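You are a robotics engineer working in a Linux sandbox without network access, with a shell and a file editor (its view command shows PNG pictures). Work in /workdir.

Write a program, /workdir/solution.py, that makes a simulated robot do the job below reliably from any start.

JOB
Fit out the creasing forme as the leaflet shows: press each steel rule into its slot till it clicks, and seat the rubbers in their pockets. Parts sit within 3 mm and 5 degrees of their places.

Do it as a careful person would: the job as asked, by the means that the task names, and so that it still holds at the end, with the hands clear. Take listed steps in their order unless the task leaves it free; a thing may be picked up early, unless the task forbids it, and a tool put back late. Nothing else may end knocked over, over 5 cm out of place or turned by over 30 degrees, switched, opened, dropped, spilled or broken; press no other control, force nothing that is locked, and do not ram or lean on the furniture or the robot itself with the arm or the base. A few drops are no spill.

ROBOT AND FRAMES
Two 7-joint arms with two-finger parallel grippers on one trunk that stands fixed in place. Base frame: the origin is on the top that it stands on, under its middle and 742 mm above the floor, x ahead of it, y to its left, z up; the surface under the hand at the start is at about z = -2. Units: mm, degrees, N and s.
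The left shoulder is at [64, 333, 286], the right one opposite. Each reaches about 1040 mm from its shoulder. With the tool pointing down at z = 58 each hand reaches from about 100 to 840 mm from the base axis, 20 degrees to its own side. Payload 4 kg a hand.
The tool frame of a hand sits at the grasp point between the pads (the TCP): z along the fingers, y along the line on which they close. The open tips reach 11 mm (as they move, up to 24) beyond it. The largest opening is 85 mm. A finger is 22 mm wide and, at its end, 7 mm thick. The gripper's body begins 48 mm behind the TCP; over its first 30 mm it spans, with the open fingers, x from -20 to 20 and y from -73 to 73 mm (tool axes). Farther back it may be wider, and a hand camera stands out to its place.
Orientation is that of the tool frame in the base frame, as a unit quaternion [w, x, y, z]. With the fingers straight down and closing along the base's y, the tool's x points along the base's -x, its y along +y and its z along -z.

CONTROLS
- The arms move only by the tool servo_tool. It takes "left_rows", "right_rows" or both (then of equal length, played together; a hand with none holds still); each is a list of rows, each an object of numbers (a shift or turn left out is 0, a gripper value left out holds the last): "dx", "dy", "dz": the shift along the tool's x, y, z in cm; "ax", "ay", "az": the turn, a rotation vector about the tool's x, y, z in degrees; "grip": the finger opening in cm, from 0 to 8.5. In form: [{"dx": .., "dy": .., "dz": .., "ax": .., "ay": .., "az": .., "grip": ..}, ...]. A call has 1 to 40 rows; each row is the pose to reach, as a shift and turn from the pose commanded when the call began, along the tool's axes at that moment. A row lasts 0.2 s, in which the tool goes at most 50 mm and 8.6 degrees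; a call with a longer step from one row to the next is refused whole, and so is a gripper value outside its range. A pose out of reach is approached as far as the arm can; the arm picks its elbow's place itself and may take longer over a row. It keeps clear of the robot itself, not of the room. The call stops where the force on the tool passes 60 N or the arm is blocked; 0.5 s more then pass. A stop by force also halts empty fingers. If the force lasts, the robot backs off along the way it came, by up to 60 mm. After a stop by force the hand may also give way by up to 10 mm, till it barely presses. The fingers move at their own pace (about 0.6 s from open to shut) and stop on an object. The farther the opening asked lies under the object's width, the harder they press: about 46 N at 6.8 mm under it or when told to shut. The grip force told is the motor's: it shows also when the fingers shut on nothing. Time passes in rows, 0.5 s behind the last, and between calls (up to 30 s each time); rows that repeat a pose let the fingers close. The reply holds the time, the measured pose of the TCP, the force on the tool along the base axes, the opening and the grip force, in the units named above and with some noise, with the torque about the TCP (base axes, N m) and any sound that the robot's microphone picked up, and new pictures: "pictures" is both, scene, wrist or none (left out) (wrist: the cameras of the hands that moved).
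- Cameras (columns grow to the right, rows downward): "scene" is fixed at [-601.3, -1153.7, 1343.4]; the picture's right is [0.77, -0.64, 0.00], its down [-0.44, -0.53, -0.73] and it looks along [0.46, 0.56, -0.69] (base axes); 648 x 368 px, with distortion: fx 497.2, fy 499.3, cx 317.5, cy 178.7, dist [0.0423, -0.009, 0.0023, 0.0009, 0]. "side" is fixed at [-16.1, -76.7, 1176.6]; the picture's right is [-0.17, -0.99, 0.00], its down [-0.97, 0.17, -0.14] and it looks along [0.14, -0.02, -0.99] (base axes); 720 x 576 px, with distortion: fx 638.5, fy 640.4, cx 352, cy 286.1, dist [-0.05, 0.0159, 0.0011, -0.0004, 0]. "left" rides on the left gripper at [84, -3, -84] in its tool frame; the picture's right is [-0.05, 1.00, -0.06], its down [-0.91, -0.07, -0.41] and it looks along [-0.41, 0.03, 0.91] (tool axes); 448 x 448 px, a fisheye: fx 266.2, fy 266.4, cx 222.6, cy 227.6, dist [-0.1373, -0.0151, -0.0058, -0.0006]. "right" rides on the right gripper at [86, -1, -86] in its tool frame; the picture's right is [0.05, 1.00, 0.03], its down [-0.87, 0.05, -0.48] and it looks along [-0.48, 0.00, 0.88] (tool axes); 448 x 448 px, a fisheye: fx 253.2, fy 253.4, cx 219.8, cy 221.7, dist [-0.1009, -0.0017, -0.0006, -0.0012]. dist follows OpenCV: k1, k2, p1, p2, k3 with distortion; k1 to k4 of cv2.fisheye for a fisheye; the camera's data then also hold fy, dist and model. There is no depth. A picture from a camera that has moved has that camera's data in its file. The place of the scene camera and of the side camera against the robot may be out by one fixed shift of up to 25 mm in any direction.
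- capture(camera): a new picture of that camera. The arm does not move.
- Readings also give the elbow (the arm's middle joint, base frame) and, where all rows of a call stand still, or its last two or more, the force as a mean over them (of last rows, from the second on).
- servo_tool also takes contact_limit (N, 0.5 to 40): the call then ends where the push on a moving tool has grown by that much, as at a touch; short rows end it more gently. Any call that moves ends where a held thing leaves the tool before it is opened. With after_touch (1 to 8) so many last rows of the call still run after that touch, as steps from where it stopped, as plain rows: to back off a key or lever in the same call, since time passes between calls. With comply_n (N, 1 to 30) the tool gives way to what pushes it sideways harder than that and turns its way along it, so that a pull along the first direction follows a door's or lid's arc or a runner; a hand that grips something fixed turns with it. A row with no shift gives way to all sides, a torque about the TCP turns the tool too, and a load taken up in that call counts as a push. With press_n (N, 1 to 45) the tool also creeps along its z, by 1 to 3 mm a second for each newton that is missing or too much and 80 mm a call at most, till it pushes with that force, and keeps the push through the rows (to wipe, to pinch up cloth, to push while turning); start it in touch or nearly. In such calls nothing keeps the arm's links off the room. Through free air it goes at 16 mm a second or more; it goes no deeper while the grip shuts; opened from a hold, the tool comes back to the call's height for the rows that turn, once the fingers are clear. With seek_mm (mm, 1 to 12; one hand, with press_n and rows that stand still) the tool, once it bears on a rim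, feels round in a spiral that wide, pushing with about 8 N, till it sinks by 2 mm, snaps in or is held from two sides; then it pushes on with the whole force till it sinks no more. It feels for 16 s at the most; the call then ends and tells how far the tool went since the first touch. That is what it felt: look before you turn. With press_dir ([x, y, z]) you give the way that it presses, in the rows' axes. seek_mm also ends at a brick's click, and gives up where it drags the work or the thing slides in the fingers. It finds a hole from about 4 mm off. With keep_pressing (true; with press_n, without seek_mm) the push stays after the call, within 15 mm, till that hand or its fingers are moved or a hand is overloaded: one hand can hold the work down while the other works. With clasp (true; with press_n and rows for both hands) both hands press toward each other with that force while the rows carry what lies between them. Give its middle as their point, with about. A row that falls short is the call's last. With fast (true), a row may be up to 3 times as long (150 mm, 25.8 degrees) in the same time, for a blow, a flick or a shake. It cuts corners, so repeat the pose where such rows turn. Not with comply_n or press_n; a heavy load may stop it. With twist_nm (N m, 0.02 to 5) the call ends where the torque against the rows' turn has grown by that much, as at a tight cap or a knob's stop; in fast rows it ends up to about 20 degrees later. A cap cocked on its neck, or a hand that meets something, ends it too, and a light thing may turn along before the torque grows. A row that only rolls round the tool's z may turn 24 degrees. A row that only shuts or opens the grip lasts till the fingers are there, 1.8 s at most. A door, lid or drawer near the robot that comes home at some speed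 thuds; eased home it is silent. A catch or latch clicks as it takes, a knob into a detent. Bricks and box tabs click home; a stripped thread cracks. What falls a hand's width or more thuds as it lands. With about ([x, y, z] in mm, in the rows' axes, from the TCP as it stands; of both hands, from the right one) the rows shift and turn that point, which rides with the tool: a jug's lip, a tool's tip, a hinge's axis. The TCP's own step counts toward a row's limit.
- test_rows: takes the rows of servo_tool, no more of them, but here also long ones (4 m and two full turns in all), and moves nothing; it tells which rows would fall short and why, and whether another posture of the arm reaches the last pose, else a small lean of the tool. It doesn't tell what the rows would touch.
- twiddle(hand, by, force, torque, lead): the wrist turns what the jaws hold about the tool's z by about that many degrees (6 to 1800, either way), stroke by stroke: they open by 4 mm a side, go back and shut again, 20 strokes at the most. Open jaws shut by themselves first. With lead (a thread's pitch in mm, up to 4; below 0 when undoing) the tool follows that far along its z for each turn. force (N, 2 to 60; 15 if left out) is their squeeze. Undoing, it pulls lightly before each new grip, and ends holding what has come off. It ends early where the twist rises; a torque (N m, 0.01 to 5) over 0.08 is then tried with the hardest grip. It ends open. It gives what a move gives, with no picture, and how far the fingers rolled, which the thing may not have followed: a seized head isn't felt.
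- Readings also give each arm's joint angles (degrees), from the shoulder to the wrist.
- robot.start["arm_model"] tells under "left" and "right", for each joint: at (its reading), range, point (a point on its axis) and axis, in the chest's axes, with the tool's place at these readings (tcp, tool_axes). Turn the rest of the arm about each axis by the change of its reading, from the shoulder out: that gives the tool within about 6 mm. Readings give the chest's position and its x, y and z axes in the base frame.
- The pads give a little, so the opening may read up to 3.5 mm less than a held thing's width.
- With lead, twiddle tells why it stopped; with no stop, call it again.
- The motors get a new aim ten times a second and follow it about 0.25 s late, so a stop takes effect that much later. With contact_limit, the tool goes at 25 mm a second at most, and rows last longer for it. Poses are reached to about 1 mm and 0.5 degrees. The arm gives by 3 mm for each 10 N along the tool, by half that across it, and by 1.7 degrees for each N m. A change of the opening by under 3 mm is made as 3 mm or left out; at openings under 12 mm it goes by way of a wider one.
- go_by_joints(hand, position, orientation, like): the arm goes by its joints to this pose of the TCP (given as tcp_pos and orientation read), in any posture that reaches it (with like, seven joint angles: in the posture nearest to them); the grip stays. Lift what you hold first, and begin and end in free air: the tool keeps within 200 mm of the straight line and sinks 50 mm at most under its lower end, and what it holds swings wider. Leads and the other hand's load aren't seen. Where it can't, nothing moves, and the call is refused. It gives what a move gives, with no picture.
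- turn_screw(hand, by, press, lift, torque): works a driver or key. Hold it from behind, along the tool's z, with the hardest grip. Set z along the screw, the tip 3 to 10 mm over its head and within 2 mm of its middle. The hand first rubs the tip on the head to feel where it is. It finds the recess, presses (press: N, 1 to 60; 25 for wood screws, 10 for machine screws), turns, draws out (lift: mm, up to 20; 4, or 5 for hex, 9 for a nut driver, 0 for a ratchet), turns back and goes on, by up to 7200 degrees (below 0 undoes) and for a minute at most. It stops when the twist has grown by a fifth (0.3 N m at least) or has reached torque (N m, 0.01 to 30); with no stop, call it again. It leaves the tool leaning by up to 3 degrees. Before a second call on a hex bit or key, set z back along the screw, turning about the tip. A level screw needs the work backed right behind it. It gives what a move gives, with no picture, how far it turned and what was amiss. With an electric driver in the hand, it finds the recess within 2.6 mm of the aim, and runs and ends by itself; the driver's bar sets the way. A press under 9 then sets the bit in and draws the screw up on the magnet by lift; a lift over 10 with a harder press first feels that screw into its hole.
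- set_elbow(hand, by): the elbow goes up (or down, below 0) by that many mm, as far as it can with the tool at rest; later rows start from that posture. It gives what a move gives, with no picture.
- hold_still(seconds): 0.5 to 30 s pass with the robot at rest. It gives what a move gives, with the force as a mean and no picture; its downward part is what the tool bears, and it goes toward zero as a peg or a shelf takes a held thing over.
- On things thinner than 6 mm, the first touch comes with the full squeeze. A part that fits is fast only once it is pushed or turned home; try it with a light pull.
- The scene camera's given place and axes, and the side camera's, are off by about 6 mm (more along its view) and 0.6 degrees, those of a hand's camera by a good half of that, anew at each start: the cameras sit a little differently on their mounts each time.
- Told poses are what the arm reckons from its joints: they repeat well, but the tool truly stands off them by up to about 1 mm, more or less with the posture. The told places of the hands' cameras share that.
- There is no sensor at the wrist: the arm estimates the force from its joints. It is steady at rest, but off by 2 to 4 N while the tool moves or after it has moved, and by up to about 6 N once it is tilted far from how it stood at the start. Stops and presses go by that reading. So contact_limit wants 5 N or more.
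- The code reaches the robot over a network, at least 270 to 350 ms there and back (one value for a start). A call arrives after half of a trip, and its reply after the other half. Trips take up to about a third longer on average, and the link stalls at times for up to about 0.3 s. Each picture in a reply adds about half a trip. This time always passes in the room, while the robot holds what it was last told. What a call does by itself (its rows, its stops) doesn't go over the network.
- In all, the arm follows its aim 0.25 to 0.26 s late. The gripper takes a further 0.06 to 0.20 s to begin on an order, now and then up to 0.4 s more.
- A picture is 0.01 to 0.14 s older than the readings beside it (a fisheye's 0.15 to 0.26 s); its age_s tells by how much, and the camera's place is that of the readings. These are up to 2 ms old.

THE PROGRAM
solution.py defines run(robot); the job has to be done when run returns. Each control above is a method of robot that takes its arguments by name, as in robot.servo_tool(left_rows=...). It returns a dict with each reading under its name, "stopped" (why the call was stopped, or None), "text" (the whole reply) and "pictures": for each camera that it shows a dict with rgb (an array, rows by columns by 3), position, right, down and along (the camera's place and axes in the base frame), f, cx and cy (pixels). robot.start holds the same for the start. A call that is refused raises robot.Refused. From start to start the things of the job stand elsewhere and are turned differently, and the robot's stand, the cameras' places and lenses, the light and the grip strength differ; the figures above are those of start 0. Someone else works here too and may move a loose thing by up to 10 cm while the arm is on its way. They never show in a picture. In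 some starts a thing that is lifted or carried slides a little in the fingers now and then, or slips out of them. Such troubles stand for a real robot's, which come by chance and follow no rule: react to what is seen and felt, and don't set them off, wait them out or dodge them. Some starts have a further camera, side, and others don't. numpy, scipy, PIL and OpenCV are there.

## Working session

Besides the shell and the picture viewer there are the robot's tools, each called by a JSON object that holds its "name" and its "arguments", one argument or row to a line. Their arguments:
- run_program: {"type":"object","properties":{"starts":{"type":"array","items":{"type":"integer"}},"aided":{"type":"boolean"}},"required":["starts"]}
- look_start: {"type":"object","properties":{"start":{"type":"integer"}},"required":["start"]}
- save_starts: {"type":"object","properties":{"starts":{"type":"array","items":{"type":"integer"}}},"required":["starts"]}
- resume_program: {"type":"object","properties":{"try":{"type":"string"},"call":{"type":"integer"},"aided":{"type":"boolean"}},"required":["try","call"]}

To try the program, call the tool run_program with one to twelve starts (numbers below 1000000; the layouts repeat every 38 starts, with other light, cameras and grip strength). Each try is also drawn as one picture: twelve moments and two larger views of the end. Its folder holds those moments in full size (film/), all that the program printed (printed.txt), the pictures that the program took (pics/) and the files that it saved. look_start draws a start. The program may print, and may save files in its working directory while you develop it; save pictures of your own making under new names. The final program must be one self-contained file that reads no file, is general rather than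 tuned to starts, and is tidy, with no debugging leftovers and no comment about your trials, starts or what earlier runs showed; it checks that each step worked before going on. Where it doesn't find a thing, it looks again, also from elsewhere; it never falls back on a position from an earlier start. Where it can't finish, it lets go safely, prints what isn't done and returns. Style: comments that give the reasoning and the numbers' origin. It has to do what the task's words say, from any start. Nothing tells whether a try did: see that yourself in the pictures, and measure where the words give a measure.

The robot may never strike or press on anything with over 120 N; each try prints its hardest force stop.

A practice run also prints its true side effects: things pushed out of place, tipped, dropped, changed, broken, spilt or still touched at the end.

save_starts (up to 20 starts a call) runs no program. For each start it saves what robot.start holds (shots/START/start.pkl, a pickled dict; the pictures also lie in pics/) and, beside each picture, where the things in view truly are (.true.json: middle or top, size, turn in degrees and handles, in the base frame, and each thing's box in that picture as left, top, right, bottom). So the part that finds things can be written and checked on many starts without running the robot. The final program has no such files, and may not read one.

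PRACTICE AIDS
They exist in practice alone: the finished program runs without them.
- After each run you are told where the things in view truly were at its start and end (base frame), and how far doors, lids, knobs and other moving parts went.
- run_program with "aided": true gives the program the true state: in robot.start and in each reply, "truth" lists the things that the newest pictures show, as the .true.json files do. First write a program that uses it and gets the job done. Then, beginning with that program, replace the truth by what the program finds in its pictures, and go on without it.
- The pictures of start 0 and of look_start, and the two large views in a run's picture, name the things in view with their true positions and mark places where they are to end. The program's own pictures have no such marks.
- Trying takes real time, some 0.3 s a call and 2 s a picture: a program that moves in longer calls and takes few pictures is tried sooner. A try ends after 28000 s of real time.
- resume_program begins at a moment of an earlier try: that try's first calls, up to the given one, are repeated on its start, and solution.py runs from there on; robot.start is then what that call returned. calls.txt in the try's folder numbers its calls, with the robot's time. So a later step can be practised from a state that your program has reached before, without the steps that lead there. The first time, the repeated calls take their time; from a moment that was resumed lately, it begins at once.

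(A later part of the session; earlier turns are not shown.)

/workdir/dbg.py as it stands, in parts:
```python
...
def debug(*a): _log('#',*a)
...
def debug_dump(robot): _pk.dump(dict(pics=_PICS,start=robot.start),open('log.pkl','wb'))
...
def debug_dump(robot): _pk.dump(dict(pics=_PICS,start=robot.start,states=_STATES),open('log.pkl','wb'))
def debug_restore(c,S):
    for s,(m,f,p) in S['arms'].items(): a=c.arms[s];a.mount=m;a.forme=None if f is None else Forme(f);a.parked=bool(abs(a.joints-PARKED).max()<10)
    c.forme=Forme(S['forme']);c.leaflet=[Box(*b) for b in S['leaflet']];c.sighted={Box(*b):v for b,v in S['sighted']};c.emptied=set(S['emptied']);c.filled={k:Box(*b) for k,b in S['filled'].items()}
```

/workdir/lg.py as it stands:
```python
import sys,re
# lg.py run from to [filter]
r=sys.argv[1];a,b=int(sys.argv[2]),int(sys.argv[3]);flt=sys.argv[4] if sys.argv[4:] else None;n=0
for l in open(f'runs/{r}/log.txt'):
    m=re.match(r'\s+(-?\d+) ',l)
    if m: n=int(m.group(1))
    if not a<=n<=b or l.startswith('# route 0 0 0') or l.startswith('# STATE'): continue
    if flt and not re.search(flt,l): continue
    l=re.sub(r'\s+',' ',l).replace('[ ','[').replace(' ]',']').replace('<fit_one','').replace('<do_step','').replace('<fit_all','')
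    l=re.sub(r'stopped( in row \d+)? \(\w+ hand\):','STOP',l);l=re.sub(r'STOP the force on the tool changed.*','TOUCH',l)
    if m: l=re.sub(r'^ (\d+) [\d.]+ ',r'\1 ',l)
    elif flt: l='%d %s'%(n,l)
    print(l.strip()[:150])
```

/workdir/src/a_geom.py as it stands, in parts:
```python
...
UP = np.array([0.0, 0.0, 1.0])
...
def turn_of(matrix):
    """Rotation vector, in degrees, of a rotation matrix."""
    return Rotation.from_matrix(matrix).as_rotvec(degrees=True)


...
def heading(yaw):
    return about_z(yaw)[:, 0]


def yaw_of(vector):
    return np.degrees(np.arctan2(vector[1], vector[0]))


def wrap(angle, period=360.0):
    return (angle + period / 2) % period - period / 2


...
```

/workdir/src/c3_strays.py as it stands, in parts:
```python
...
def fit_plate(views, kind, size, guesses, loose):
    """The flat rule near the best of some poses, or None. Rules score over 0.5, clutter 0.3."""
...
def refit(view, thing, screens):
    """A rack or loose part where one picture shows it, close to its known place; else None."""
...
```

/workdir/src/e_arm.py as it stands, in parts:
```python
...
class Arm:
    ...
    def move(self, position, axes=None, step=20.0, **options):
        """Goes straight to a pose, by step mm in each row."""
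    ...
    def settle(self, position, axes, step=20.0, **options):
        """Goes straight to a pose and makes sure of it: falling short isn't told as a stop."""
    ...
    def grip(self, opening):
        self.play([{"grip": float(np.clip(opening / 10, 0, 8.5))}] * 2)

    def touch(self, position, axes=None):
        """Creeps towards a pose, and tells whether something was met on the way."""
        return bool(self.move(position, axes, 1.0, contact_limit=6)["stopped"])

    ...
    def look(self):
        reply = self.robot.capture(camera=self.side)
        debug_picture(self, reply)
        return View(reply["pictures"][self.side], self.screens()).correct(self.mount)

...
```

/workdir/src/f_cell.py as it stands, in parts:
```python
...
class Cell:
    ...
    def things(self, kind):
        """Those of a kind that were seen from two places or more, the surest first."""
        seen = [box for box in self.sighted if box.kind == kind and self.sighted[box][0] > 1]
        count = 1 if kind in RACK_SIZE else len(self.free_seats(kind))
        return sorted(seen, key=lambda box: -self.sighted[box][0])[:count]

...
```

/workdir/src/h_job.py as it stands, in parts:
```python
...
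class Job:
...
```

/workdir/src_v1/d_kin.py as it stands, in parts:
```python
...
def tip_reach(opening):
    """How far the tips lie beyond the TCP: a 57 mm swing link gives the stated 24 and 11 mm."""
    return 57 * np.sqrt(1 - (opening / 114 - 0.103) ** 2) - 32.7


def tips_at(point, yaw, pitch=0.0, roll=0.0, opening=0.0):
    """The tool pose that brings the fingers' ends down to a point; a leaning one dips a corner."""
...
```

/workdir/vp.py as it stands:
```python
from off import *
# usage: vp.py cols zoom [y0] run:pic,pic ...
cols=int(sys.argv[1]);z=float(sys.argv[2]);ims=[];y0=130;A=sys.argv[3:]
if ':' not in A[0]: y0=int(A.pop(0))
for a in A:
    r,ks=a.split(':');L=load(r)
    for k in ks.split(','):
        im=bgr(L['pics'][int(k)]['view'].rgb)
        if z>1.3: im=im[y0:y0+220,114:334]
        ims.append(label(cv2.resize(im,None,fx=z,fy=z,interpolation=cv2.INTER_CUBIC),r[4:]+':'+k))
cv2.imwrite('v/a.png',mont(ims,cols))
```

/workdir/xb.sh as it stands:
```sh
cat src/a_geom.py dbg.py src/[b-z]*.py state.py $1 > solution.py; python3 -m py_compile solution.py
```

```bash
cd /workdir && r=019_start10; python3 lg.py $r 80 110 | cut -c1-100 | grep -v settle; python3 lg.py $r 0 110 picture | awk '{printf "%s:%s ",$1,$3}'; python3 vp.py 4 1.8 190 $r:1,6,9,12,13,14
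```

```text
80 l grip [664.3 433.2 25.] y-54.3 t0 g 34.3 0 F [-1 2 -2]
81 l move [664.2 432.3 83.3] y-54.3 t0 g 34.3 0 F [2 1 -2]
82 l grip [664.1 432.2 83.5] y-54.3 t0 g 34.3 0 F [2 1 -2]
83 picture 11
# plate [664.65 433.92 0.98 125.7 0. 0.] 0.71529615
84 l move [664.6 433.8 83.4] y-54.3 t0 g 34.3 0 F [1 1 -2]
86 l move<touch [664.5 433.5 24.1] y-54.3 t0 g 34.3 0 F [-1 2 0] TOUCH
87 l [664.2 434.2 25.] y-54.3 t0 g 23.5 19 F [0 0 -2]
88 l move [665. 434. 53.6] y-54.3 t1 g 23.5 19 F [0 2 -1]
# RESULT 0 10 lift w 24.3 gap 23.5 touch 0.4 rise 0.9 ext 0.8 True
89 l move [664.3 433.7 28.3] y-54.3 t0 g 23.5 19 F [-2 1 -1]
90 l move<touch [664.2 433.9 24.9] y-54.3 t0 g 19.2 0 F [0 1 -2] STOP the force on the tool passed i
91 l grip [664.5 433.7 25.1] y-54.3 t0 g 34.3 0 F [0 1 -2]
92 l move [664.9 433.8 84.3] y-54.3 t0 g 34.3 0 F [0 0 -1]
93 l grip [665.2 433.7 84.1] y-54.3 t0 g 34.3 0 F [0 1 -1]
94 picture 12
# plate [675.97 432.19 0.98 131.67 0. 0.] 0.22803904
95 l move [665.2 433.7 84.2] y-54.3 t0 g 34.3 0 F [0 1 -1]
98 l move<touch [664.2 433.9 23.9] y-54.3 t0 g 34.3 0 F [0 1 0] TOUCH
99 l [665.2 433.4 24.8] y-54.3 t0 g 18.7 0 F [-1 0 4]
100 l move [663.5 434.8 50.2] y-54.3 t0 g 18.5 0 F [-1 0 -1]
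# RESULT 0 10 press4 w 24.3 gap 18.7 touch 0.2 rise 0.9 ext 0.8 False
101 l move [665.1 433.8 83.8] y-54.3 t0 g 18.5 0 F [1 1 0]
102 l grip [665.1 433.9 83.7] y-54.3 t0 g 34.3 0 F [0 1 -1]
103 picture 13
# plate [674.33 433.96 0.98 122.05 0. 0.] 0.23900124
104 l move [665. 433.9 83.6] y-54.3 t0 g 34.3 0 F [0 1 -1]
106 l move<touch [664.2 433.7 23.8] y-54.3 t0 g 34.3 1 F [-1 1 -1] TOUCH
107 l [666.4 433.6 24.8] y-54.3 t0 g 17.5 2 F [-7 0 15]
108 picture 14
109 l move [664.6 433.4 27.5] y-54.3 t1 g 19.9 0 F [0 1 -1] STOP the held thing left the tool; the c
# RESULT 0 10 press15 w 24.3 gap 17.5 touch 0.1 rise 1.0 ext 0.8 False
110 l move [664.4 433.9 84.] y-54.3 t0 g 19.9 0 F [0 1 0]
2:0 12:1 16:2 24:3 32:4 40:5 45:6 49:7 57:8 68:9 76:10 83:11 94:12 103:13 108:14 
```

View /workdir/v/a.png

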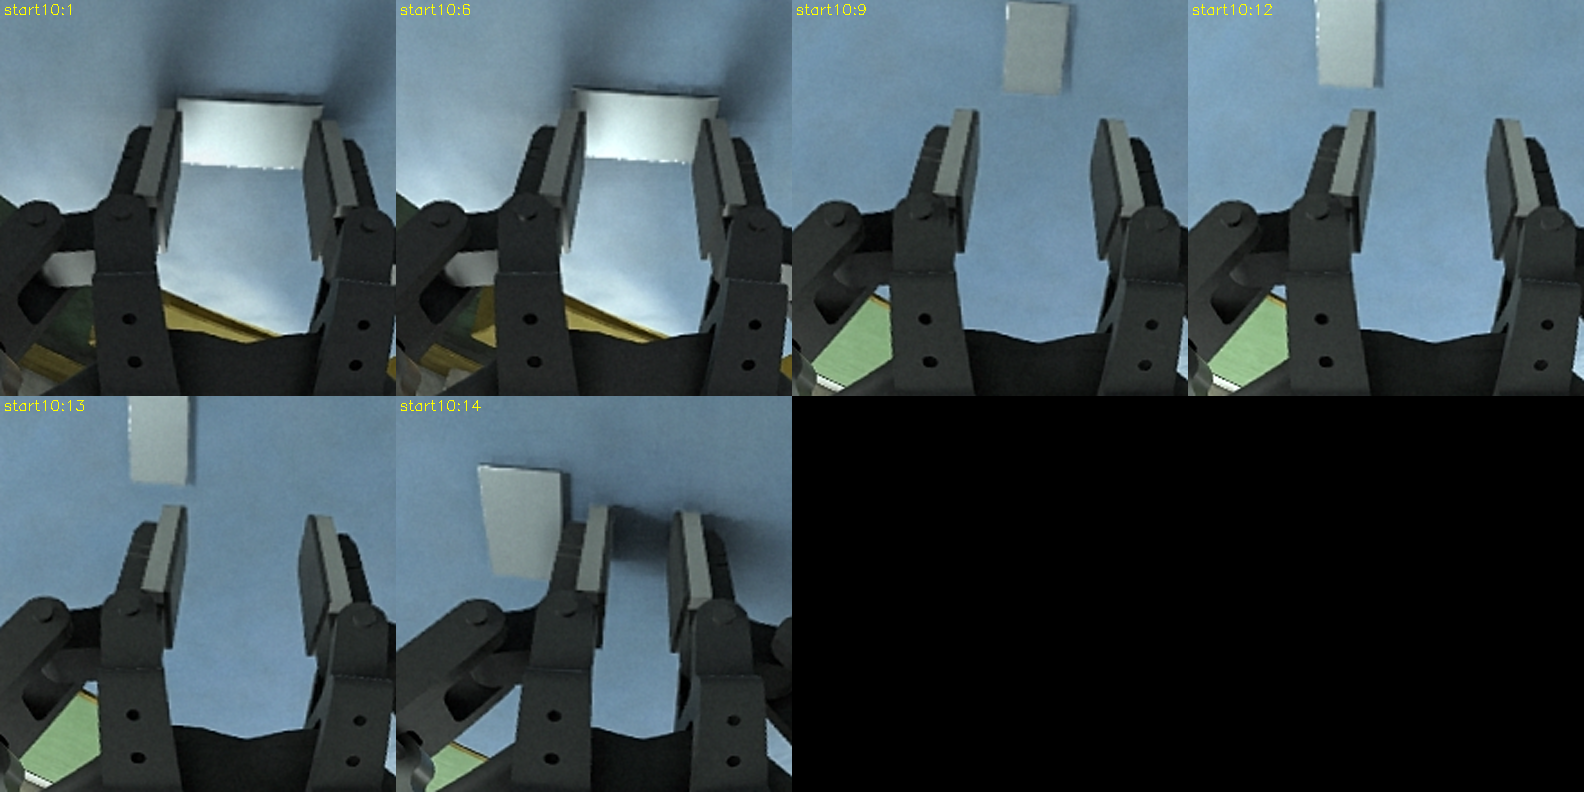

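```bash
cd /workdir && cat > x4.py <<'E'
def run(robot):
  try:
    j=Job(robot);c=j.cell;debug_restore(c,_S)
    a=c.arms['left'];f=a.forme;rule=c.things('short')[0];L,_,W=rule.size
    for ends,shift,roll,pitch,dyaw in [(1,7,0,0,0),(1,-7,0,0,0),(1,0,1.5,0,0),(1,0,-1.5,0,0),(1,0,0,12,0),(1,0,0,0,5),(0,19,0,0,0),(0,-19,0,0,0),(0,19,2,0,0),(0,19,-2,0,0),(0,19,0,2,0),(0,19,0,-2,0),(0,19,0,0,5),(0,0,0,12,0)]:
        w=L if ends else W;slack=10
        a.grip(w+slack);v=a.look();rule=refit(v,rule,[]) or fit_plate([v],'short',rule.size,np.random.default_rng(0).uniform([-60,-60,0,0,0,0],[60,60,0,180,0,0],(20000,6))+[*rule.centre+UP,0,0,0],False)
        yaw=min((rule.yaw+90*ends+k for k in (0,180)),key=lambda y:abs(wrap(y-yaw_of(a.axes[:,0])-30)))
        pos,ax=tips_at(np.r_[rule.centre[:2],f.table]+shift*heading(yaw),yaw+dyaw,pitch,roll,w+slack)
        a.move(pos+60*UP,ax);a.settle(pos+5*UP,ax);a.touch(pos-6*UP,ax);z=a.position[2];ext=tip_reach(w)-tip_reach(w+slack);t=turn_of(ax.T@a.axes)
        a.grip(w-4.5)
        g=a.opening;dz=a.position[2]-z;t2=turn_of(ax.T@a.axes)
        r=a.move(pos+20*UP,ax,3)
        debug('RESULT',ends,shift,roll,pitch,dyaw,'gap %.1f touch %.1f rise %.1f'%(g-w,z-pos[2],dz-ext),t,t2,a.holds)
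        if a.holds: a.move(pos+4*UP,ax,10);a.grip(w+10)
        a.move(pos+60*UP,ax)
  finally: debug_dump(robot)
E
sh xb.sh x4.py
```

```text
(no output)
```

{"name": "resume_program", "arguments": {
  "try": "018_start10",
  "call": 298
}}

```text
start 10: the program ran to its end; ended at 935 s after 130 calls; force stops 0; side effects: none; picture: runs/020_start10/film.png
truly, at the start (base frame, mm): ejection rubber middle [480.0, 303.0, 8.0], turned 81.0 degrees; ejection rubber middle [340.0, 261.0, 8.0], turned -116.0 degrees; ejection rubber middle [475.0, -45.0, 8.0], turned -177.0 degrees; ejection rubber middle [197.0, 174.0, 8.0], turned 174.0 degrees; ejection rubber middle [184.0, -110.0, 8.0], turned 114.0 degrees; ejection rubber middle [455.0, 376.0, 8.0], turned -152.0 degrees; long creasing rule middle [343.0, -292.0, 19.0], turned -82.0 degrees; long creasing rule middle [338.0, -257.0, 19.0], turned -82.0 degrees; long creasing rule middle [333.0, -222.0, 19.0], turned -82.0 degrees; long creasing rule middle [327.0, -186.0, 19.0], turned -82.0 degrees; medium creasing rule middle [281.0, 352.0, 19.0], turned -93.0 degrees; medium creasing rule middle [243.0, 354.0, 19.0], turned -93.0 degrees; medium creasing rule middle [206.0, 356.0, 19.0], turned -93.0 degrees; medium creasing rule middle [168.0, 358.0, 19.0], turned -93.0 degrees; short creasing rule middle [285.0, 442.0, 19.0], turned -93.0 degrees; short creasing rule middle [248.0, 444.0, 19.0], turned -93.0 degrees
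truly, at the end (base frame, mm): ejection rubber middle [480.0, 303.0, 8.0], turned 81.0 degrees; ejection rubber middle [340.0, 261.0, 8.0], turned -116.0 degrees; ejection rubber middle [475.0, -45.0, 8.0], turned -177.0 degrees; ejection rubber middle [197.0, 174.0, 8.0], turned 174.0 degrees; ejection rubber middle [184.0, -110.0, 8.0], turned 114.0 degrees; ejection rubber middle [455.0, 376.0, 8.0], turned -152.0 degrees; long creasing rule middle [333.0, -14.0, 19.0], turned -94.0 degrees; long creasing rule middle [338.0, 61.0, 19.0], turned -94.0 degrees; long creasing rule middle [341.0, 111.0, 19.0], turned -94.0 degrees; long creasing rule middle [346.0, 186.0, 19.0], turned -94.0 degrees; medium creasing rule middle [395.0, 145.0, 19.0], turned -94.0 degrees; medium creasing rule middle [233.0, 30.0, 19.0], turned -94.0 degrees; medium creasing rule middle [283.0, 27.0, 19.0], turned -94.0 degrees; medium creasing rule middle [445.0, 142.0, 19.0], turned -94.0 degrees; short creasing rule middle [285.0, 442.0, 19.0], turned -93.0 degrees; short creasing rule middle [383.0, -42.0, 19.0], turned 86.0 degrees
```

```bash
cd /workdir && r=$(ls runs | tail -1); grep RESULT runs/$r/log.txt
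```

```text
# RESULT 1 7 0 0 0 gap -4.5 touch 0.1 rise 2.2 [-0.1   0.33 -0.02] [ 0.14 -0.08 -0.02] False
# RESULT 1 -7 0 0 0 gap -4.0 touch 0.2 rise 2.3 [-0.29  0.15 -0.1 ] [ 0.03 -0.11 -0.1 ] False
# RESULT 1 0 1.5 0 0 gap -4.0 touch 0.6 rise 2.1 [-0.24 -0.22 -0.08] [-0.31 -0.36 -0.08] False
# RESULT 1 0 -1.5 0 0 gap -4.0 touch 0.5 rise 2.2 [0.38 0.15 0.25] [ 0.45 -0.07  0.28] False
# RESULT 1 0 0 12 0 gap -0.2 touch 0.3 rise -0.1 [-0.33  0.14  0.15] [-0.17 -0.19 -0.42] True
# RESULT 1 0 0 0 5 gap -4.5 touch 0.1 rise 2.4 [-0.08  0.22  0.22] [ 0.04 -0.11  0.22] False
# RESULT 0 19 0 0 0 gap -0.3 touch 0.3 rise 0.1 [-0.1   0.05 -0.16] [ 0.1  -0.05  0.25] True
# RESULT 0 -19 0 0 0 gap -0.3 touch 0.1 rise 0.0 [ 0.05 -0.16 -0.09] [ 0.1  -0.05 -0.09] True
# RESULT 0 19 2 0 0 gap -4.6 touch 1.0 rise 0.8 [0.31 0.2  0.03] [0.37 0.3  0.03] False
# RESULT 0 19 -2 0 0 gap -0.3 touch 0.6 rise 0.0 [ 0.36  0.02 -0.37] [ 0.05 -0.09 -0.37] True
# RESULT 0 19 0 2 0 gap -0.3 touch 0.1 rise 0.1 [ 0.07 -0.   -0.22] [ 0.07 -0.   -0.22] True
# RESULT 0 19 0 -2 0 gap -5.8 touch -0.1 rise 2.2 [-0.06  0.    0.19] [-0.06  0.    0.19] False
# RESULT 0 19 0 0 5 gap -4.6 touch 0.1 rise 2.2 [ 0.11 -0.04  0.03] [0.19 0.18 0.03] False
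# RESULT 0 0 0 12 0 gap -0.3 touch -0.1 rise 0.4 [ 0.   -0.32 -0.15] [ 0.18 -0.15  0.02] True
```

```bash
cd /workdir && ls && cat build.sh xb.sh && wc -l src/* && cat src/a_geom.py
```

```text
__pycache__
base.py
build.sh
dbg.py
e1.py
e2.py
e2lib.py
e3.py
e4.py
e5.py
ed.py
layouts.pkl
lg.py
lib.py
m1.py
m2.py
m3.py
m4.py
m5.py
m6.py
m7.py
mk_layouts.py
mkstate.py
off.py
pics
pre.py
runs
shots
solution.py
src
src_v1
start0
state.py
t_fit.py
t_flat.py
t_kin.py
t_leaf.py
t_leaf2.py
t_out.py
t_plan.py
t_spot.py
t_things.py
v
v1.py
v2.py
v3.py
v4.py
vp.py
x1.py
x2.py
x3.py
x4.py
xb.sh
cat src/a_geom.py dbg.py src/[b-z]*.py > solution.py; python3 -m py_compile solution.py
cat src/a_geom.py dbg.py src/[b-z]*.py state.py $1 > solution.py; python3 -m py_compile solution.py
  209 src/a_geom.py
  167 src/b_forme.py
   51 src/c1_leaflet.py
  138 src/c2_parts.py
  104 src/c3_strays.py
   98 src/d_kin.py
  228 src/e_arm.py
  250 src/f_cell.py
  158 src/g_plan.py
  248 src/h_job.py
 1651 total
import collections
import itertools

import cv2
import numpy as np
from scipy import ndimage
from scipy.optimize import least_squares
from scipy.spatial.transform import Rotation

UP = np.array([0.0, 0.0, 1.0])


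class Trouble(Exception):
    """A step didn't work out."""


# ---------------------------------------------------------------- geometry

def turn(vector):
    """Rotation matrix of a rotation vector in degrees."""
    return Rotation.from_rotvec(np.asarray(vector, float), degrees=True).as_matrix()


def turn_of(matrix):
    """Rotation vector, in degrees, of a rotation matrix."""
    return Rotation.from_matrix(matrix).as_rotvec(degrees=True)


def about_z(yaw):
    c, s = np.cos(np.radians(yaw)), np.sin(np.radians(yaw))
    return np.array([[c, -s, 0.0], [s, c, 0.0], [0.0, 0.0, 1.0]])


def heading(yaw):
    return about_z(yaw)[:, 0]


def yaw_of(vector):
    return np.degrees(np.arctan2(vector[1], vector[0]))


def wrap(angle, period=360.0):
    return (angle + period / 2) % period - period / 2


def norm(vector):
    return np.linalg.norm(vector, axis=-1)


class View:
    """A picture with its lens and its place (axes: columns right, down, along)."""

    def __init__(self, picture, screens=()):
        self.rgb = picture["rgb"].astype(np.float32)
        self.screens = list(screens)  # the parts of the hand that stand in the picture
        self.focal = np.array([picture["f"], picture.get("fy", picture["f"])])
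        self.centre = np.array([picture["cx"], picture["cy"]])
        self.dist = np.r_[picture.get("dist", []), np.zeros(5)]
        self.fisheye = picture.get("model") == "fisheye"
        self.told_place = self.place = np.array(picture["position"], float)
        axes = np.array([picture["right"], picture["down"], picture["along"]], float).T
        self.told_axes = self.axes = Rotation.from_matrix(axes).as_matrix()

    def correct(self, mount):
        """Applies the camera's error on its bracket: shift and turn in its own axes."""
        self.place = self.told_place + self.told_axes @ mount[:3]
        self.axes = self.told_axes @ turn(mount[3:])
        return self

    def pixels(self, points):
        """Where points show; those outside the lens's field land far off the picture."""
        x, y, z = np.moveaxis((np.asarray(points) - self.place) @ self.axes, -1, 0)
        k = self.dist
        radius = np.hypot(x, y) + 1e-9
        angle = np.arctan2(radius, z)
        if self.fisheye:
            a2 = angle ** 2
            gain = angle * (1 + a2 * (k[0] + a2 * (k[1] + a2 * (k[2] + a2 * k[3])))) / radius
            u, v = x * gain, y * gain
        else:
            a, b = x / np.maximum(z, 1e-3), y / np.maximum(z, 1e-3)
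            r2 = a * a + b * b
            gain = 1 + r2 * (k[0] + r2 * (k[1] + r2 * k[4]))
            u = a * gain + 2 * k[2] * a * b + k[3] * (r2 + 2 * a * a)
            v = b * gain + k[2] * (r2 + 2 * b * b) + 2 * k[3] * a * b
        inside = angle < (1.08 if self.fisheye else 0.9)
        return np.where(inside[..., None], np.stack([u, v], -1) * self.focal + self.centre, -1e3)

    def sample(self, points, image=None):
        """The picture's values at points in space; NaN where it doesn't show them."""
        image = self.rgb if image is None else image
        at = self.pixels(points).astype(np.float32)
        flat = at.reshape(-1, at.shape[-2], 2)
        values = cv2.remap(image, flat, None, cv2.INTER_LINEAR, borderValue=(np.nan,) * 4)
        return values.reshape(at.shape[:-1] + image.shape[2:])

    def grain(self, points, direction):
        """Millimetres per pixel at points, along a direction."""
        return 1 / np.maximum(norm(self.pixels(points + direction) - self.pixels(points)), 0.05)

    def shows(self, points, screens, margin=0.0):
        """Whether points lie in the picture with nothing known in front of them."""
        at = self.pixels(points)
        shown = ((at > 0) & (at < np.array(self.rgb.shape[1::-1]) - 1)).all(-1)
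        for screen in [*screens, *self.screens]:
            shown &= ~screen.hides(self.place, points, margin)
        return shown


class Box:
    """A cuboid: a part, a rack or an obstacle."""

    def __init__(self, centre, axes, size, kind=None):
        self.centre, self.axes, self.size = np.array(centre, float), axes, np.array(size, float)
        self.kind = kind
        self.yaw = yaw_of(axes[:, 0])
        self.top = self.centre[2] + abs(axes[2]) @ self.size / 2

    def local(self, points):
        return (points - self.centre) @ self.axes

    def distance(self, points):
        """Distance from the surface, below zero inside."""
        beyond = abs(self.local(points)) - self.size / 2
        return norm(np.maximum(beyond, 0)) + np.minimum(beyond.max(-1), 0)

    def hides(self, eye, points, margin=0.0):
        """Whether the sight lines from the eye to the points pass through the box."""
        start, way = self.local(eye), (points - eye) @ self.axes + 1e-9
        edge = np.sign(way) * (self.size / 2 + margin)
        enter, leave = ((-edge - start) / way).max(-1), ((edge - start) / way).min(-1)
        return np.maximum(enter, 0) < np.minimum(leave, 1)

    def moved(self, shift, yaw=0.0):
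        return Box(self.centre + shift, about_z(yaw) @ self.axes, self.size, self.kind)

    def rolled(self, angle):
        """The same solid, with its axes named anew by quarter turns about its length."""
        roll = turn([angle, 0, 0])
        return Box(self.centre, self.axes @ roll, abs(self.size @ roll), self.kind)

    def resting(self):
        """The same solid, described so that its z points up."""
        return max(map(self.rolled, (0, 90, 180, 270)), key=lambda box: box.axes[2, 2])

    def levelled(self):
        """A tilt of a few degrees is more likely an error of sight than a real one."""
        upright = max([*self.axes.T, *-self.axes.T], key=lambda axis: axis[2])
        swing = np.degrees(np.cross(upright, UP))
        return Box(self.centre, turn(swing * (norm(swing) < 7)) @ self.axes, self.size, self.kind)


class Rod:
    """A cylinder with round ends, as an obstacle."""

    def __init__(self, start, end, radius):
        self.start, self.way, self.radius = np.array(start, float), np.subtract(end, start), radius
        self.top = max(start[2], end[2]) + radius

    def distance(self, points):
        share = np.clip((points - self.start) @ self.way / (self.way @ self.way), 0, 1)
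        return norm(points - self.start - share[..., None] * self.way) - self.radius


def plan_grid(z, step, xs=(-80, 1080), ys=(-850, 850)):
    """Points of a level plane; by default all of the bench that the hands reach."""
    x, y = np.meshgrid(np.arange(*xs, step), np.arange(*ys, step), indexing="ij")
    return np.stack([x, y, np.full(x.shape, z)], -1)


def blobs(mask, grid, least, most):
    """The grid points of each connected patch whose number of cells is in the range."""
    labels, _ = ndimage.label(mask)
    patches = (grid[cut][labels[cut] == n] for n, cut in enumerate(ndimage.find_objects(labels), 1))
    return [points for points in patches if least <= len(points) <= most]


def steepest(profiles):
    """For each row, where it rises most (to a fraction of a sample) and its slope there."""
    slopes = ndimage.gaussian_filter1d(profiles, 2.5, axis=1, order=1, mode="nearest")
    last = slopes.shape[1] - 1
    peak = np.clip(slopes.argmax(1), 1, last - 1)
    before, top, after = (slopes[np.arange(len(slopes)), peak + k] for k in (-1, 0, 1))
    fraction = np.clip(0.5 * (before - after) / np.minimum(before - 2 * top + after, -1e-6), -1, 1)
    return peak + fraction, top * ((peak > 2) & (peak < last - 2))


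def robust_fit(misses, spread, noise=0.4):
    """The change, of about the given spreads, that best removes misses in spite of outliers."""
    spread = np.array(spread, float)

    def terms(x, tolerance):
        miss = misses(x * spread) / tolerance
        return np.r_[np.sign(miss) * np.sqrt(np.log1p(miss ** 2)), x]
    x = np.zeros(len(spread))
    for tolerance in (5 * noise, noise):
        x = least_squares(terms, x, args=(tolerance,), xtol=1e-4, ftol=1e-5).x
    return x * spread


def narrow_in(score, guesses, spread, keep=15):
    """A random search that scatters ever closer round its best rows: (the best one, its score)."""
    chance = np.random.default_rng(0)
    for share in (1, 1, 0.7, 0.5, 0.3, 0.2, 0.1, 0):
        scores = np.concatenate([score(rows) for rows in np.array_split(guesses, len(guesses) // 5000 + 1)])
        best = guesses[np.argsort(-scores)[:keep]]
        draws = best[np.arange(20 * keep) % len(best)]
        guesses = np.vstack([best, draws + share * chance.normal(0, spread, draws.shape)])
    return best[0], scores.max()
```

```bash
cd /workdir && cat src/e_arm.py src/d_kin.py
```

```text
# The robot's fixed parts, measured in its pictures: both arm columns with their shoulders and
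# foot plates, and the camera mast's foot, bracket and pole.
FIXTURES = [Rod([0, 0, -40], [0, 0, 30], 57), Box([-5, 0, 80], np.eye(3), [170, 56, 70]),
            Rod([5, 0, 110], [-175, 0, 950], 22)]
for column_y in (330, -330):
    FIXTURES += [Rod([60, column_y, -40], [60, column_y, 200], 47),
                 Box([60, column_y, -10], np.eye(3), [100, 100, 24])]
SHOULDERS = {side: Rod((SHOULDER - 35 * UP) @ mirror, SHOULDER @ mirror, 66)
             for side, mirror in MIRROR.items()}
PARKED = np.array([-76.0, 12, 0, 66, 0, 102, 0])  # swung out to its own side, the hand 450 mm up


def finger_balls(opening):
    """Balls (x, y, z, radius in the tool frame) that fill out the ends of both fingers."""
    half, tip = opening / 2, tip_reach(opening)
    balls = [(x, half + 3.5, tip - 3, 3.5) for x in (-8.5, -3, 3, 8.5)]
    balls += [(x, half + 7, tip - back, 7) for x in (-4.5, 4.5) for back in (14, 24, 34)]
    return np.array([(x, sign * y, z, r) for x, y, z, r in balls for sign in (1, -1)])


def hand_balls(opening):
    """The same for finger links, palm, wrist and the two cameras on it."""
    half, tip = opening / 2, tip_reach(opening)
    pairs = [(0, half + 7, tip - 28, 12), (0, half + 20, tip - 55, 18), (0, 44 + half / 4, -57, 18),
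             (0, 47, -85, 18), (0, 18, -68, 20), (55, 22, -160, 24)]
    balls = [(x, sign * y, z, r) for x, y, z, r in pairs for sign in (1, -1)]
    balls += [(0, 0, -112, 42), (0, 0, -155, 46), (0, 0, -205, 45), (0, 0, -260, 48),
              (0, 0, -WRIST_TO_TCP, 56), (90, 0, -96, 26), (58, 0, -108, 16)]
    return np.array(balls)


def body(side, joints):
    """An arm as an obstacle to the other one."""
    elbow, wrist, tcp, _ = forward(side, joints)
    return [SHOULDERS[side], Rod(SHOULDER @ MIRROR[side], elbow, 55),
            Rod(elbow, wrist, 55), Rod(wrist, tcp + 0.25 * (wrist - tcp), 105)]


def clearance(balls, position, axes, obstacles):
    """Least distance from balls that ride on a tool pose (or rows of poses) to obstacles."""
    centres = np.asarray(position)[..., None, :] + balls[:, :3] @ np.swapaxes(axes, -1, -2)
    return np.min([(thing.distance(centres) - balls[:, 3]).min(-1) for thing in obstacles], 0)


class Arm:
    """One arm with its hand and camera. Its owner supplies the room's obstacles."""

    def __init__(self, robot, side, cell):
        self.robot, self.side, self.cell = robot, side, cell
        self.mount = np.zeros(6)
        self.forme = None  # the forme as this arm reckons it, once its camera is calibrated
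        self.aim = None
        self.parked = False
        self.clicked = False  # set by any click heard in this arm's replies
        self.note(robot.start)

    def note(self, reply):
        """Takes in the readings. The aim is kept only while the tool really stands there."""
        w, x, y, z = reply[self.side + "_orientation"]
        self.position = np.array(reply[self.side + "_tcp_pos"])
        self.axes = Rotation.from_quat([x, y, z, w]).as_matrix()
        self.joints = np.array(reply[self.side + "_joint angles"])
        self.opening = max(reply[self.side + "_finger_gap"], 0.0)
        # The motor also shows its force when the fingers are shut on nothing.
        self.holds = reply[self.side + "_grip_force"] > 5 and self.opening > 1
        self.clicked |= any(sound in str(reply.get("heard")) for sound in ("snap", "click"))
        if self.aim is None or reply["stopped"] or not self.is_at(*self.aim, 1.0, 0.5):
            self.aim = self.position, self.axes
        debug_reply(self, reply)
        return reply

    def is_at(self, position, axes, mm, degrees):
        return norm(self.position - position) < mm and norm(turn_of(self.axes.T @ axes)) < degrees

    def play(self, rows, **options):
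        return self.note(self.robot.servo_tool(**{self.side + "_rows": rows}, **options))

    def move(self, position, axes=None, step=20.0, **options):
        """Goes straight to a pose, by step mm in each row."""
        start, start_axes = self.aim
        axes = start_axes if axes is None else axes
        shift, swing = (position - start) @ start_axes, turn_of(start_axes.T @ axes)
        count = int(np.clip(np.ceil(max(norm(shift) / step, norm(swing) / 6)), 1, 40))
        whole = np.r_[shift / 10, swing]
        rows = [dict(zip(("dx", "dy", "dz", "ax", "ay", "az"), (whole * k / count).tolist()))
                for k in range(1, count + 1)]
        self.aim, self.parked = (np.array(position, float), axes), False
        return self.play(rows, **options)

    def settle(self, position, axes, step=20.0, **options):
        """Goes straight to a pose and makes sure of it: falling short isn't told as a stop."""
        for _ in range(3):
            if self.move(position, axes, step, **options)["stopped"]:
                raise Trouble("the hand met something on its way")
            if self.is_at(position, axes, 1.0, 0.5):
                return
        if not self.is_at(position, axes, 2.0, 1.2):
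            raise Trouble("the arm falls short of a pose")

    def grip(self, opening):
        self.play([{"grip": float(np.clip(opening / 10, 0, 8.5))}] * 2)

    def touch(self, position, axes=None):
        """Creeps towards a pose, and tells whether something was met on the way."""
        return bool(self.move(position, axes, 1.0, contact_limit=6)["stopped"])

    def pushing(self, force):
        """The options of a call that pushes straight down, however the tool leans."""
        return {"press_n": force, "press_dir": (-self.axes[2]).tolist()}

    def press(self, force, **options):
        self.aim = None
        self.play([{}] * 5, **self.pushing(force), **options)

    def ease(self):
        """A push leaves the motors' aim deep under the tool; the next move would start from there."""
        self.press(3)

    def back_off(self):
        """Takes the fingertips straight up, well over all that lies on the bench."""
        self.aim = self.position, self.axes
        self.move(np.r_[self.position[:2], max(self.position[2], self.cell.low_things().top + 75)], step=10)

    def look(self):
        reply = self.robot.capture(camera=self.side)
        debug_picture(self, reply)
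        return View(reply["pictures"][self.side], self.screens()).correct(self.mount)

    def screens(self):
        """Fingers and palm, as far as they stand in the way of the hand's own camera."""
        tip, half = tip_reach(self.opening), self.opening / 2
        parts = [((0, sign * (half + 7), tip - 30), (23, 15, 60)) for sign in (1, -1)]
        parts += [((0, 0, tip - 85), (40, 150, 90))]
        return [Box(self.position + self.axes @ centre, self.axes, size) for centre, size in parts]

    def room_around(self, joints, balls, room):
        """Least distance of this arm, at rows of joint angles, from the robot and the room."""
        elbow, wrist, tcp, axes = forward(self.side, joints)
        hand = clearance(balls, tcp, axes, room + FIXTURES + [SHOULDERS[self.side]])
        shoulder = SHOULDER @ MIRROR[self.side]
        links = np.stack([shoulder + t * (elbow - shoulder) for t in (0.4, 0.6, 0.8, 1.0)]
                         + [elbow + t * (wrist - elbow) for t in (0.25, 0.5, 0.75)])
        arm = np.min([thing.distance(links) for thing in room + FIXTURES[:3]], (0, 1)) - 65
        return np.minimum(hand, arm)

    def posture_for(self, positions, axes, opening):
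        """The easiest posture that serves all positions: (cost, joints at the first) or None."""
        joints = np.array([postures(self.side, position, axes) for position in positions])
        slack = joint_room(joints).min(0)
        usable = (slack.min(1) > 2) & (np.ptp(joints, axis=0).max(1) < 75)
        if not usable.any():
            return None
        joints, slack = joints[:, usable], slack[usable]
        room = self.cell.tall_things() + body(OTHER[self.side], PARKED)
        free = self.room_around(joints, hand_balls(opening), room).min(0)
        cost = (np.maximum(0, 1 - slack / [25, 15, 25, 10, 25, 15, 25]) ** 2).sum(1) * 3
        cost += 6 * np.maximum(0, 1 - free / 35) ** 2 + (SWIVEL[usable] / 70) ** 2
        # A straight shoulder or wrist makes the joints spin for a small move of the tool.
        cost += np.maximum(0, 1 - abs(joints[..., [1, 5]]).min(0) / 18).sum(1) * 2
        cost += (abs(joints[0] - self.joints) / ([300] * 6 + [600])).max(1) + abs(joints[0, :, 2]) / 300
        cost[free < 4] = np.inf
        best = cost.argmin()
        return (cost[best], joints[0, best]) if np.isfinite(cost[best]) else None

    def go_easiest(self, choices, hover=0.0):
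        """Goes over the easiest of several (cost, position, axes), and tells which pose that is."""
        best = np.inf, None, None
        for cost, position, axes in sorted(choices, key=lambda choice: choice[0]):
            found = cost < best[0] and self.posture_for([position + hover * UP, position], axes, self.opening)
            if found and cost + found[0] < best[0]:
                best = cost + found[0], found[1], (position, axes)
        if best[1] is None:
            raise Trouble("a place is out of reach")
        self.travel(best[1])
        return best[2]

    def route(self, goal):
        """Joint angles to pass through so that hand and load stay clear of everything."""
        tip = tip_reach(self.opening)
        balls = np.vstack([hand_balls(self.opening), [(x, 0, tip + 4, 18) for x in (-35, 0, 35)]])
        other = self.cell.arms[OTHER[self.side]]
        room = self.cell.tall_things() + [self.cell.low_things()] + body(other.side, other.joints)

        def free(corners):
            path = np.vstack([np.linspace(a, b, int(abs(b - a).max() / 3) + 2)
                              for a, b in zip(corners, corners[1:])])
            return self.room_around(path, balls, room).min()

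        def raised(joints, share):
            """Part of the way to an upright upper arm with the hand hanging high."""
            high = joints * [1, 0, 1, 0, 1, 0, 1] + [0, 0, 0, 80, 0, 95 * np.sign(joints[5]), 0]
            return joints + share * (high - joints)
        wanted = min(20, self.room_around(np.array([self.joints, goal]), balls, room).min() - 3)
        chance = np.random.default_rng(0)
        for scatter in [0] + [25] * 12:
            for first, second in sorted(itertools.product((0, 0.06, 0.2, 0.5, 1), repeat=2), key=sum):
                detour = chance.normal(0, scatter, (2, 7))
                vias = np.array([raised(self.joints, first), raised(goal, second)]) + detour
                corners = [self.joints, *np.clip(vias, JOINT_MIN, JOINT_MAX), goal]
                if free(corners) >= wanted:
                    debug("route", first, second, scatter, wanted)
                    return corners
        raise Trouble("no clear way for the arm")

    def travel(self, goal):
        """Goes to a posture by the joints, in legs on which the tool keeps near a straight line."""
        corners = self.route(goal)
        self.parked = False
        for start, end in zip(corners, corners[1:]):
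            if abs(end - start).max() > 1:
                self.leg(start, end)

    def leg(self, start, end):
        _, _, path, axes = forward(self.side, np.linspace(start, end, 13))
        off_line = Rod(path[0], path[-1] + 1e-3, 0).distance(path).max()
        if off_line > 90 or path[:, 2].min() < min(path[0, 2], path[-1, 2]) - 30:
            self.leg(start, (start + end) / 2)
            self.leg((start + end) / 2, end)
            return
        x, y, z, w = Rotation.from_matrix(axes[-1]).as_quat().tolist()
        reply = self.robot.go_by_joints(hand=self.side, position=path[-1].tolist(),
                                        orientation=[w, x, y, z], like=end.tolist())
        self.aim = path[-1], axes[-1]
        if self.note(reply)["stopped"] or not self.is_at(path[-1], axes[-1], 8, 4):
            raise Trouble("the arm was stopped on its way")
        if abs(self.joints - end).max() > 25: debug("OTHER POSTURE", end, self.joints)


# ---------------------------------------------------------------- the arms

# Link lengths and joint ranges as robot.start["arm_model"] gives them. The right arm is the
# mirror image of the left, so one set of formulae serves both.
SHOULDER = np.array([60.0, 330.0, 285.5])
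UPPER_ARM, FOREARM, WRIST_TO_TCP = 420.8, 314.3, 309.4
SHOULDER_OFFSET, ELBOW_OFFSET = 11.8, -12.8
JOINT_MAX = np.array([175.0, 126, 175, 145, 175, 117, 175])
JOINT_MIN = np.array([-175.0, -126, -175, 2, -175, -117, -175])
MIRROR = {"left": np.eye(3), "right": np.diag([1.0, -1.0, 1.0])}
OTHER = {"left": "right", "right": "left"}
FINGERS_DOWN = np.diag([1.0, -1.0, -1.0])


def tool_axes(yaw, pitch=0.0, roll=0.0):
    """Fingers down with the camera's side facing yaw; pitch leans the wrist away from it."""
    return about_z(yaw) @ FINGERS_DOWN @ turn([roll, 0, 0]) @ turn([0, pitch, 0])


def tip_reach(opening):
    """How far the tips lie beyond the TCP: a 57 mm swing link gives the stated 24 and 11 mm."""
    return 57 * np.sqrt(1 - (opening / 114 - 0.103) ** 2) - 32.7


def tips_at(point, yaw, pitch=0.0, roll=0.0, opening=0.0):
    """The tool pose that brings the fingers' ends down to a point; a leaning one dips a corner."""
    corner = -11 * np.sign(pitch)
    middle = corner * min(1.0, abs(pitch) / 40) ** 2  # of the lowest 8 mm of the pad
    axes = tool_axes(yaw, pitch, roll)
    lift = (middle - corner) * np.sin(np.radians(pitch))
    return point + lift * UP - axes @ [middle, 0, tip_reach(opening)], axes


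def joint_turns(axis, angles):
    """Rotation matrices about y (1) or z (2) for an array of angles."""
    i, j = (axis + 1) % 3, (axis + 2) % 3
    out = np.zeros(np.shape(angles) + (3, 3))
    out[..., axis, axis] = 1
    out[..., i, i] = out[..., j, j] = np.cos(np.radians(angles))
    out[..., j, i] = np.sin(np.radians(angles))
    out[..., i, j] = -out[..., j, i]
    return out


def forward(side, joints):
    """Elbow, wrist, TCP and tool axes for rows of joint angles."""
    q = np.moveaxis(np.asarray(joints, float), -1, 0)
    upper = joint_turns(2, -q[0]) @ joint_turns(1, q[1])
    fore = upper @ joint_turns(2, q[2]) @ joint_turns(1, q[3])
    tool = fore @ joint_turns(2, q[4]) @ joint_turns(1, q[5]) @ joint_turns(2, q[6] + 180)
    elbow = SHOULDER + upper @ [0, SHOULDER_OFFSET, UPPER_ARM]
    wrist = elbow + fore @ [0, ELBOW_OFFSET, FOREARM]
    tcp = wrist + WRIST_TO_TCP * tool[..., 2]
    mirror = MIRROR[side]
    return elbow @ mirror, wrist @ mirror, tcp @ mirror, mirror @ tool @ mirror


def aim(frames, direction, sign):
    """The turns about z and then y that bring the z of frames onto a direction."""
    x, y, z = np.einsum("nij,ni->jn", frames, direction)
    swing = np.degrees(np.arctan2(sign * y, sign * x))
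    bend = sign * np.degrees(np.arctan2(np.hypot(x, y), z))
    return swing, bend, frames @ joint_turns(2, swing) @ joint_turns(1, bend)


# Every posture is an elbow swivel (0 is straight up) with a choice of shoulder and wrist side.
SWIVEL, SHOULDER_SIDE, WRIST_SIDE = np.array(list(itertools.product(
    (-65, -50, -35, -22, -10, 10, 22, 35, 50, 65), (1, -1), (1, -1))), float).T


def postures(side, position, axes):
    """Joint angles for a tool pose, one row for each posture; ranges aren't checked here."""
    mirror = MIRROR[side]
    tool = np.broadcast_to(mirror @ axes @ mirror, (len(SWIVEL), 3, 3))
    goal = (position - WRIST_TO_TCP * axes[:, 2]) @ mirror - SHOULDER
    swivel = np.radians(SWIVEL)[:, None]
    span = np.broadcast_to(goal, (len(SWIVEL), 3))
    for _ in range(3):  # The links' small sideways offsets are taken up by iteration.
        length = norm(span)[:, None]
        way = span / length
        across = np.cross(UP, way)
        across /= norm(across)[:, None] + 1e-9
        cos = np.clip((UPPER_ARM ** 2 + length ** 2 - FOREARM ** 2) / (2 * UPPER_ARM * length), -1, 1)
        out = np.cos(swivel) * np.cross(way, across) + np.sin(swivel) * across
        elbow = UPPER_ARM * (cos * way + np.sqrt(1 - cos ** 2) * out)
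        q1, q2, upper = aim(np.broadcast_to(np.eye(3), tool.shape), elbow, SHOULDER_SIDE)
        q3, q4, fore = aim(upper, span - elbow, 1)
        span = goal - SHOULDER_OFFSET * upper[..., 1] - ELBOW_OFFSET * fore[..., 1]
    q5, q6, hand = aim(fore, tool[..., 2], WRIST_SIDE)
    q7 = aim(hand, tool[..., 0], -1)[0]
    return np.stack([-q1, q2, q3, q4, q5, q6, q7], -1)


def joint_room(joints):
    """Degrees left to each joint's nearer end; a nearly straight elbow counts as at its end."""
    return np.minimum(JOINT_MAX - joints, joints - JOINT_MIN - [0, 0, 0, 12, 0, 0, 0])
```

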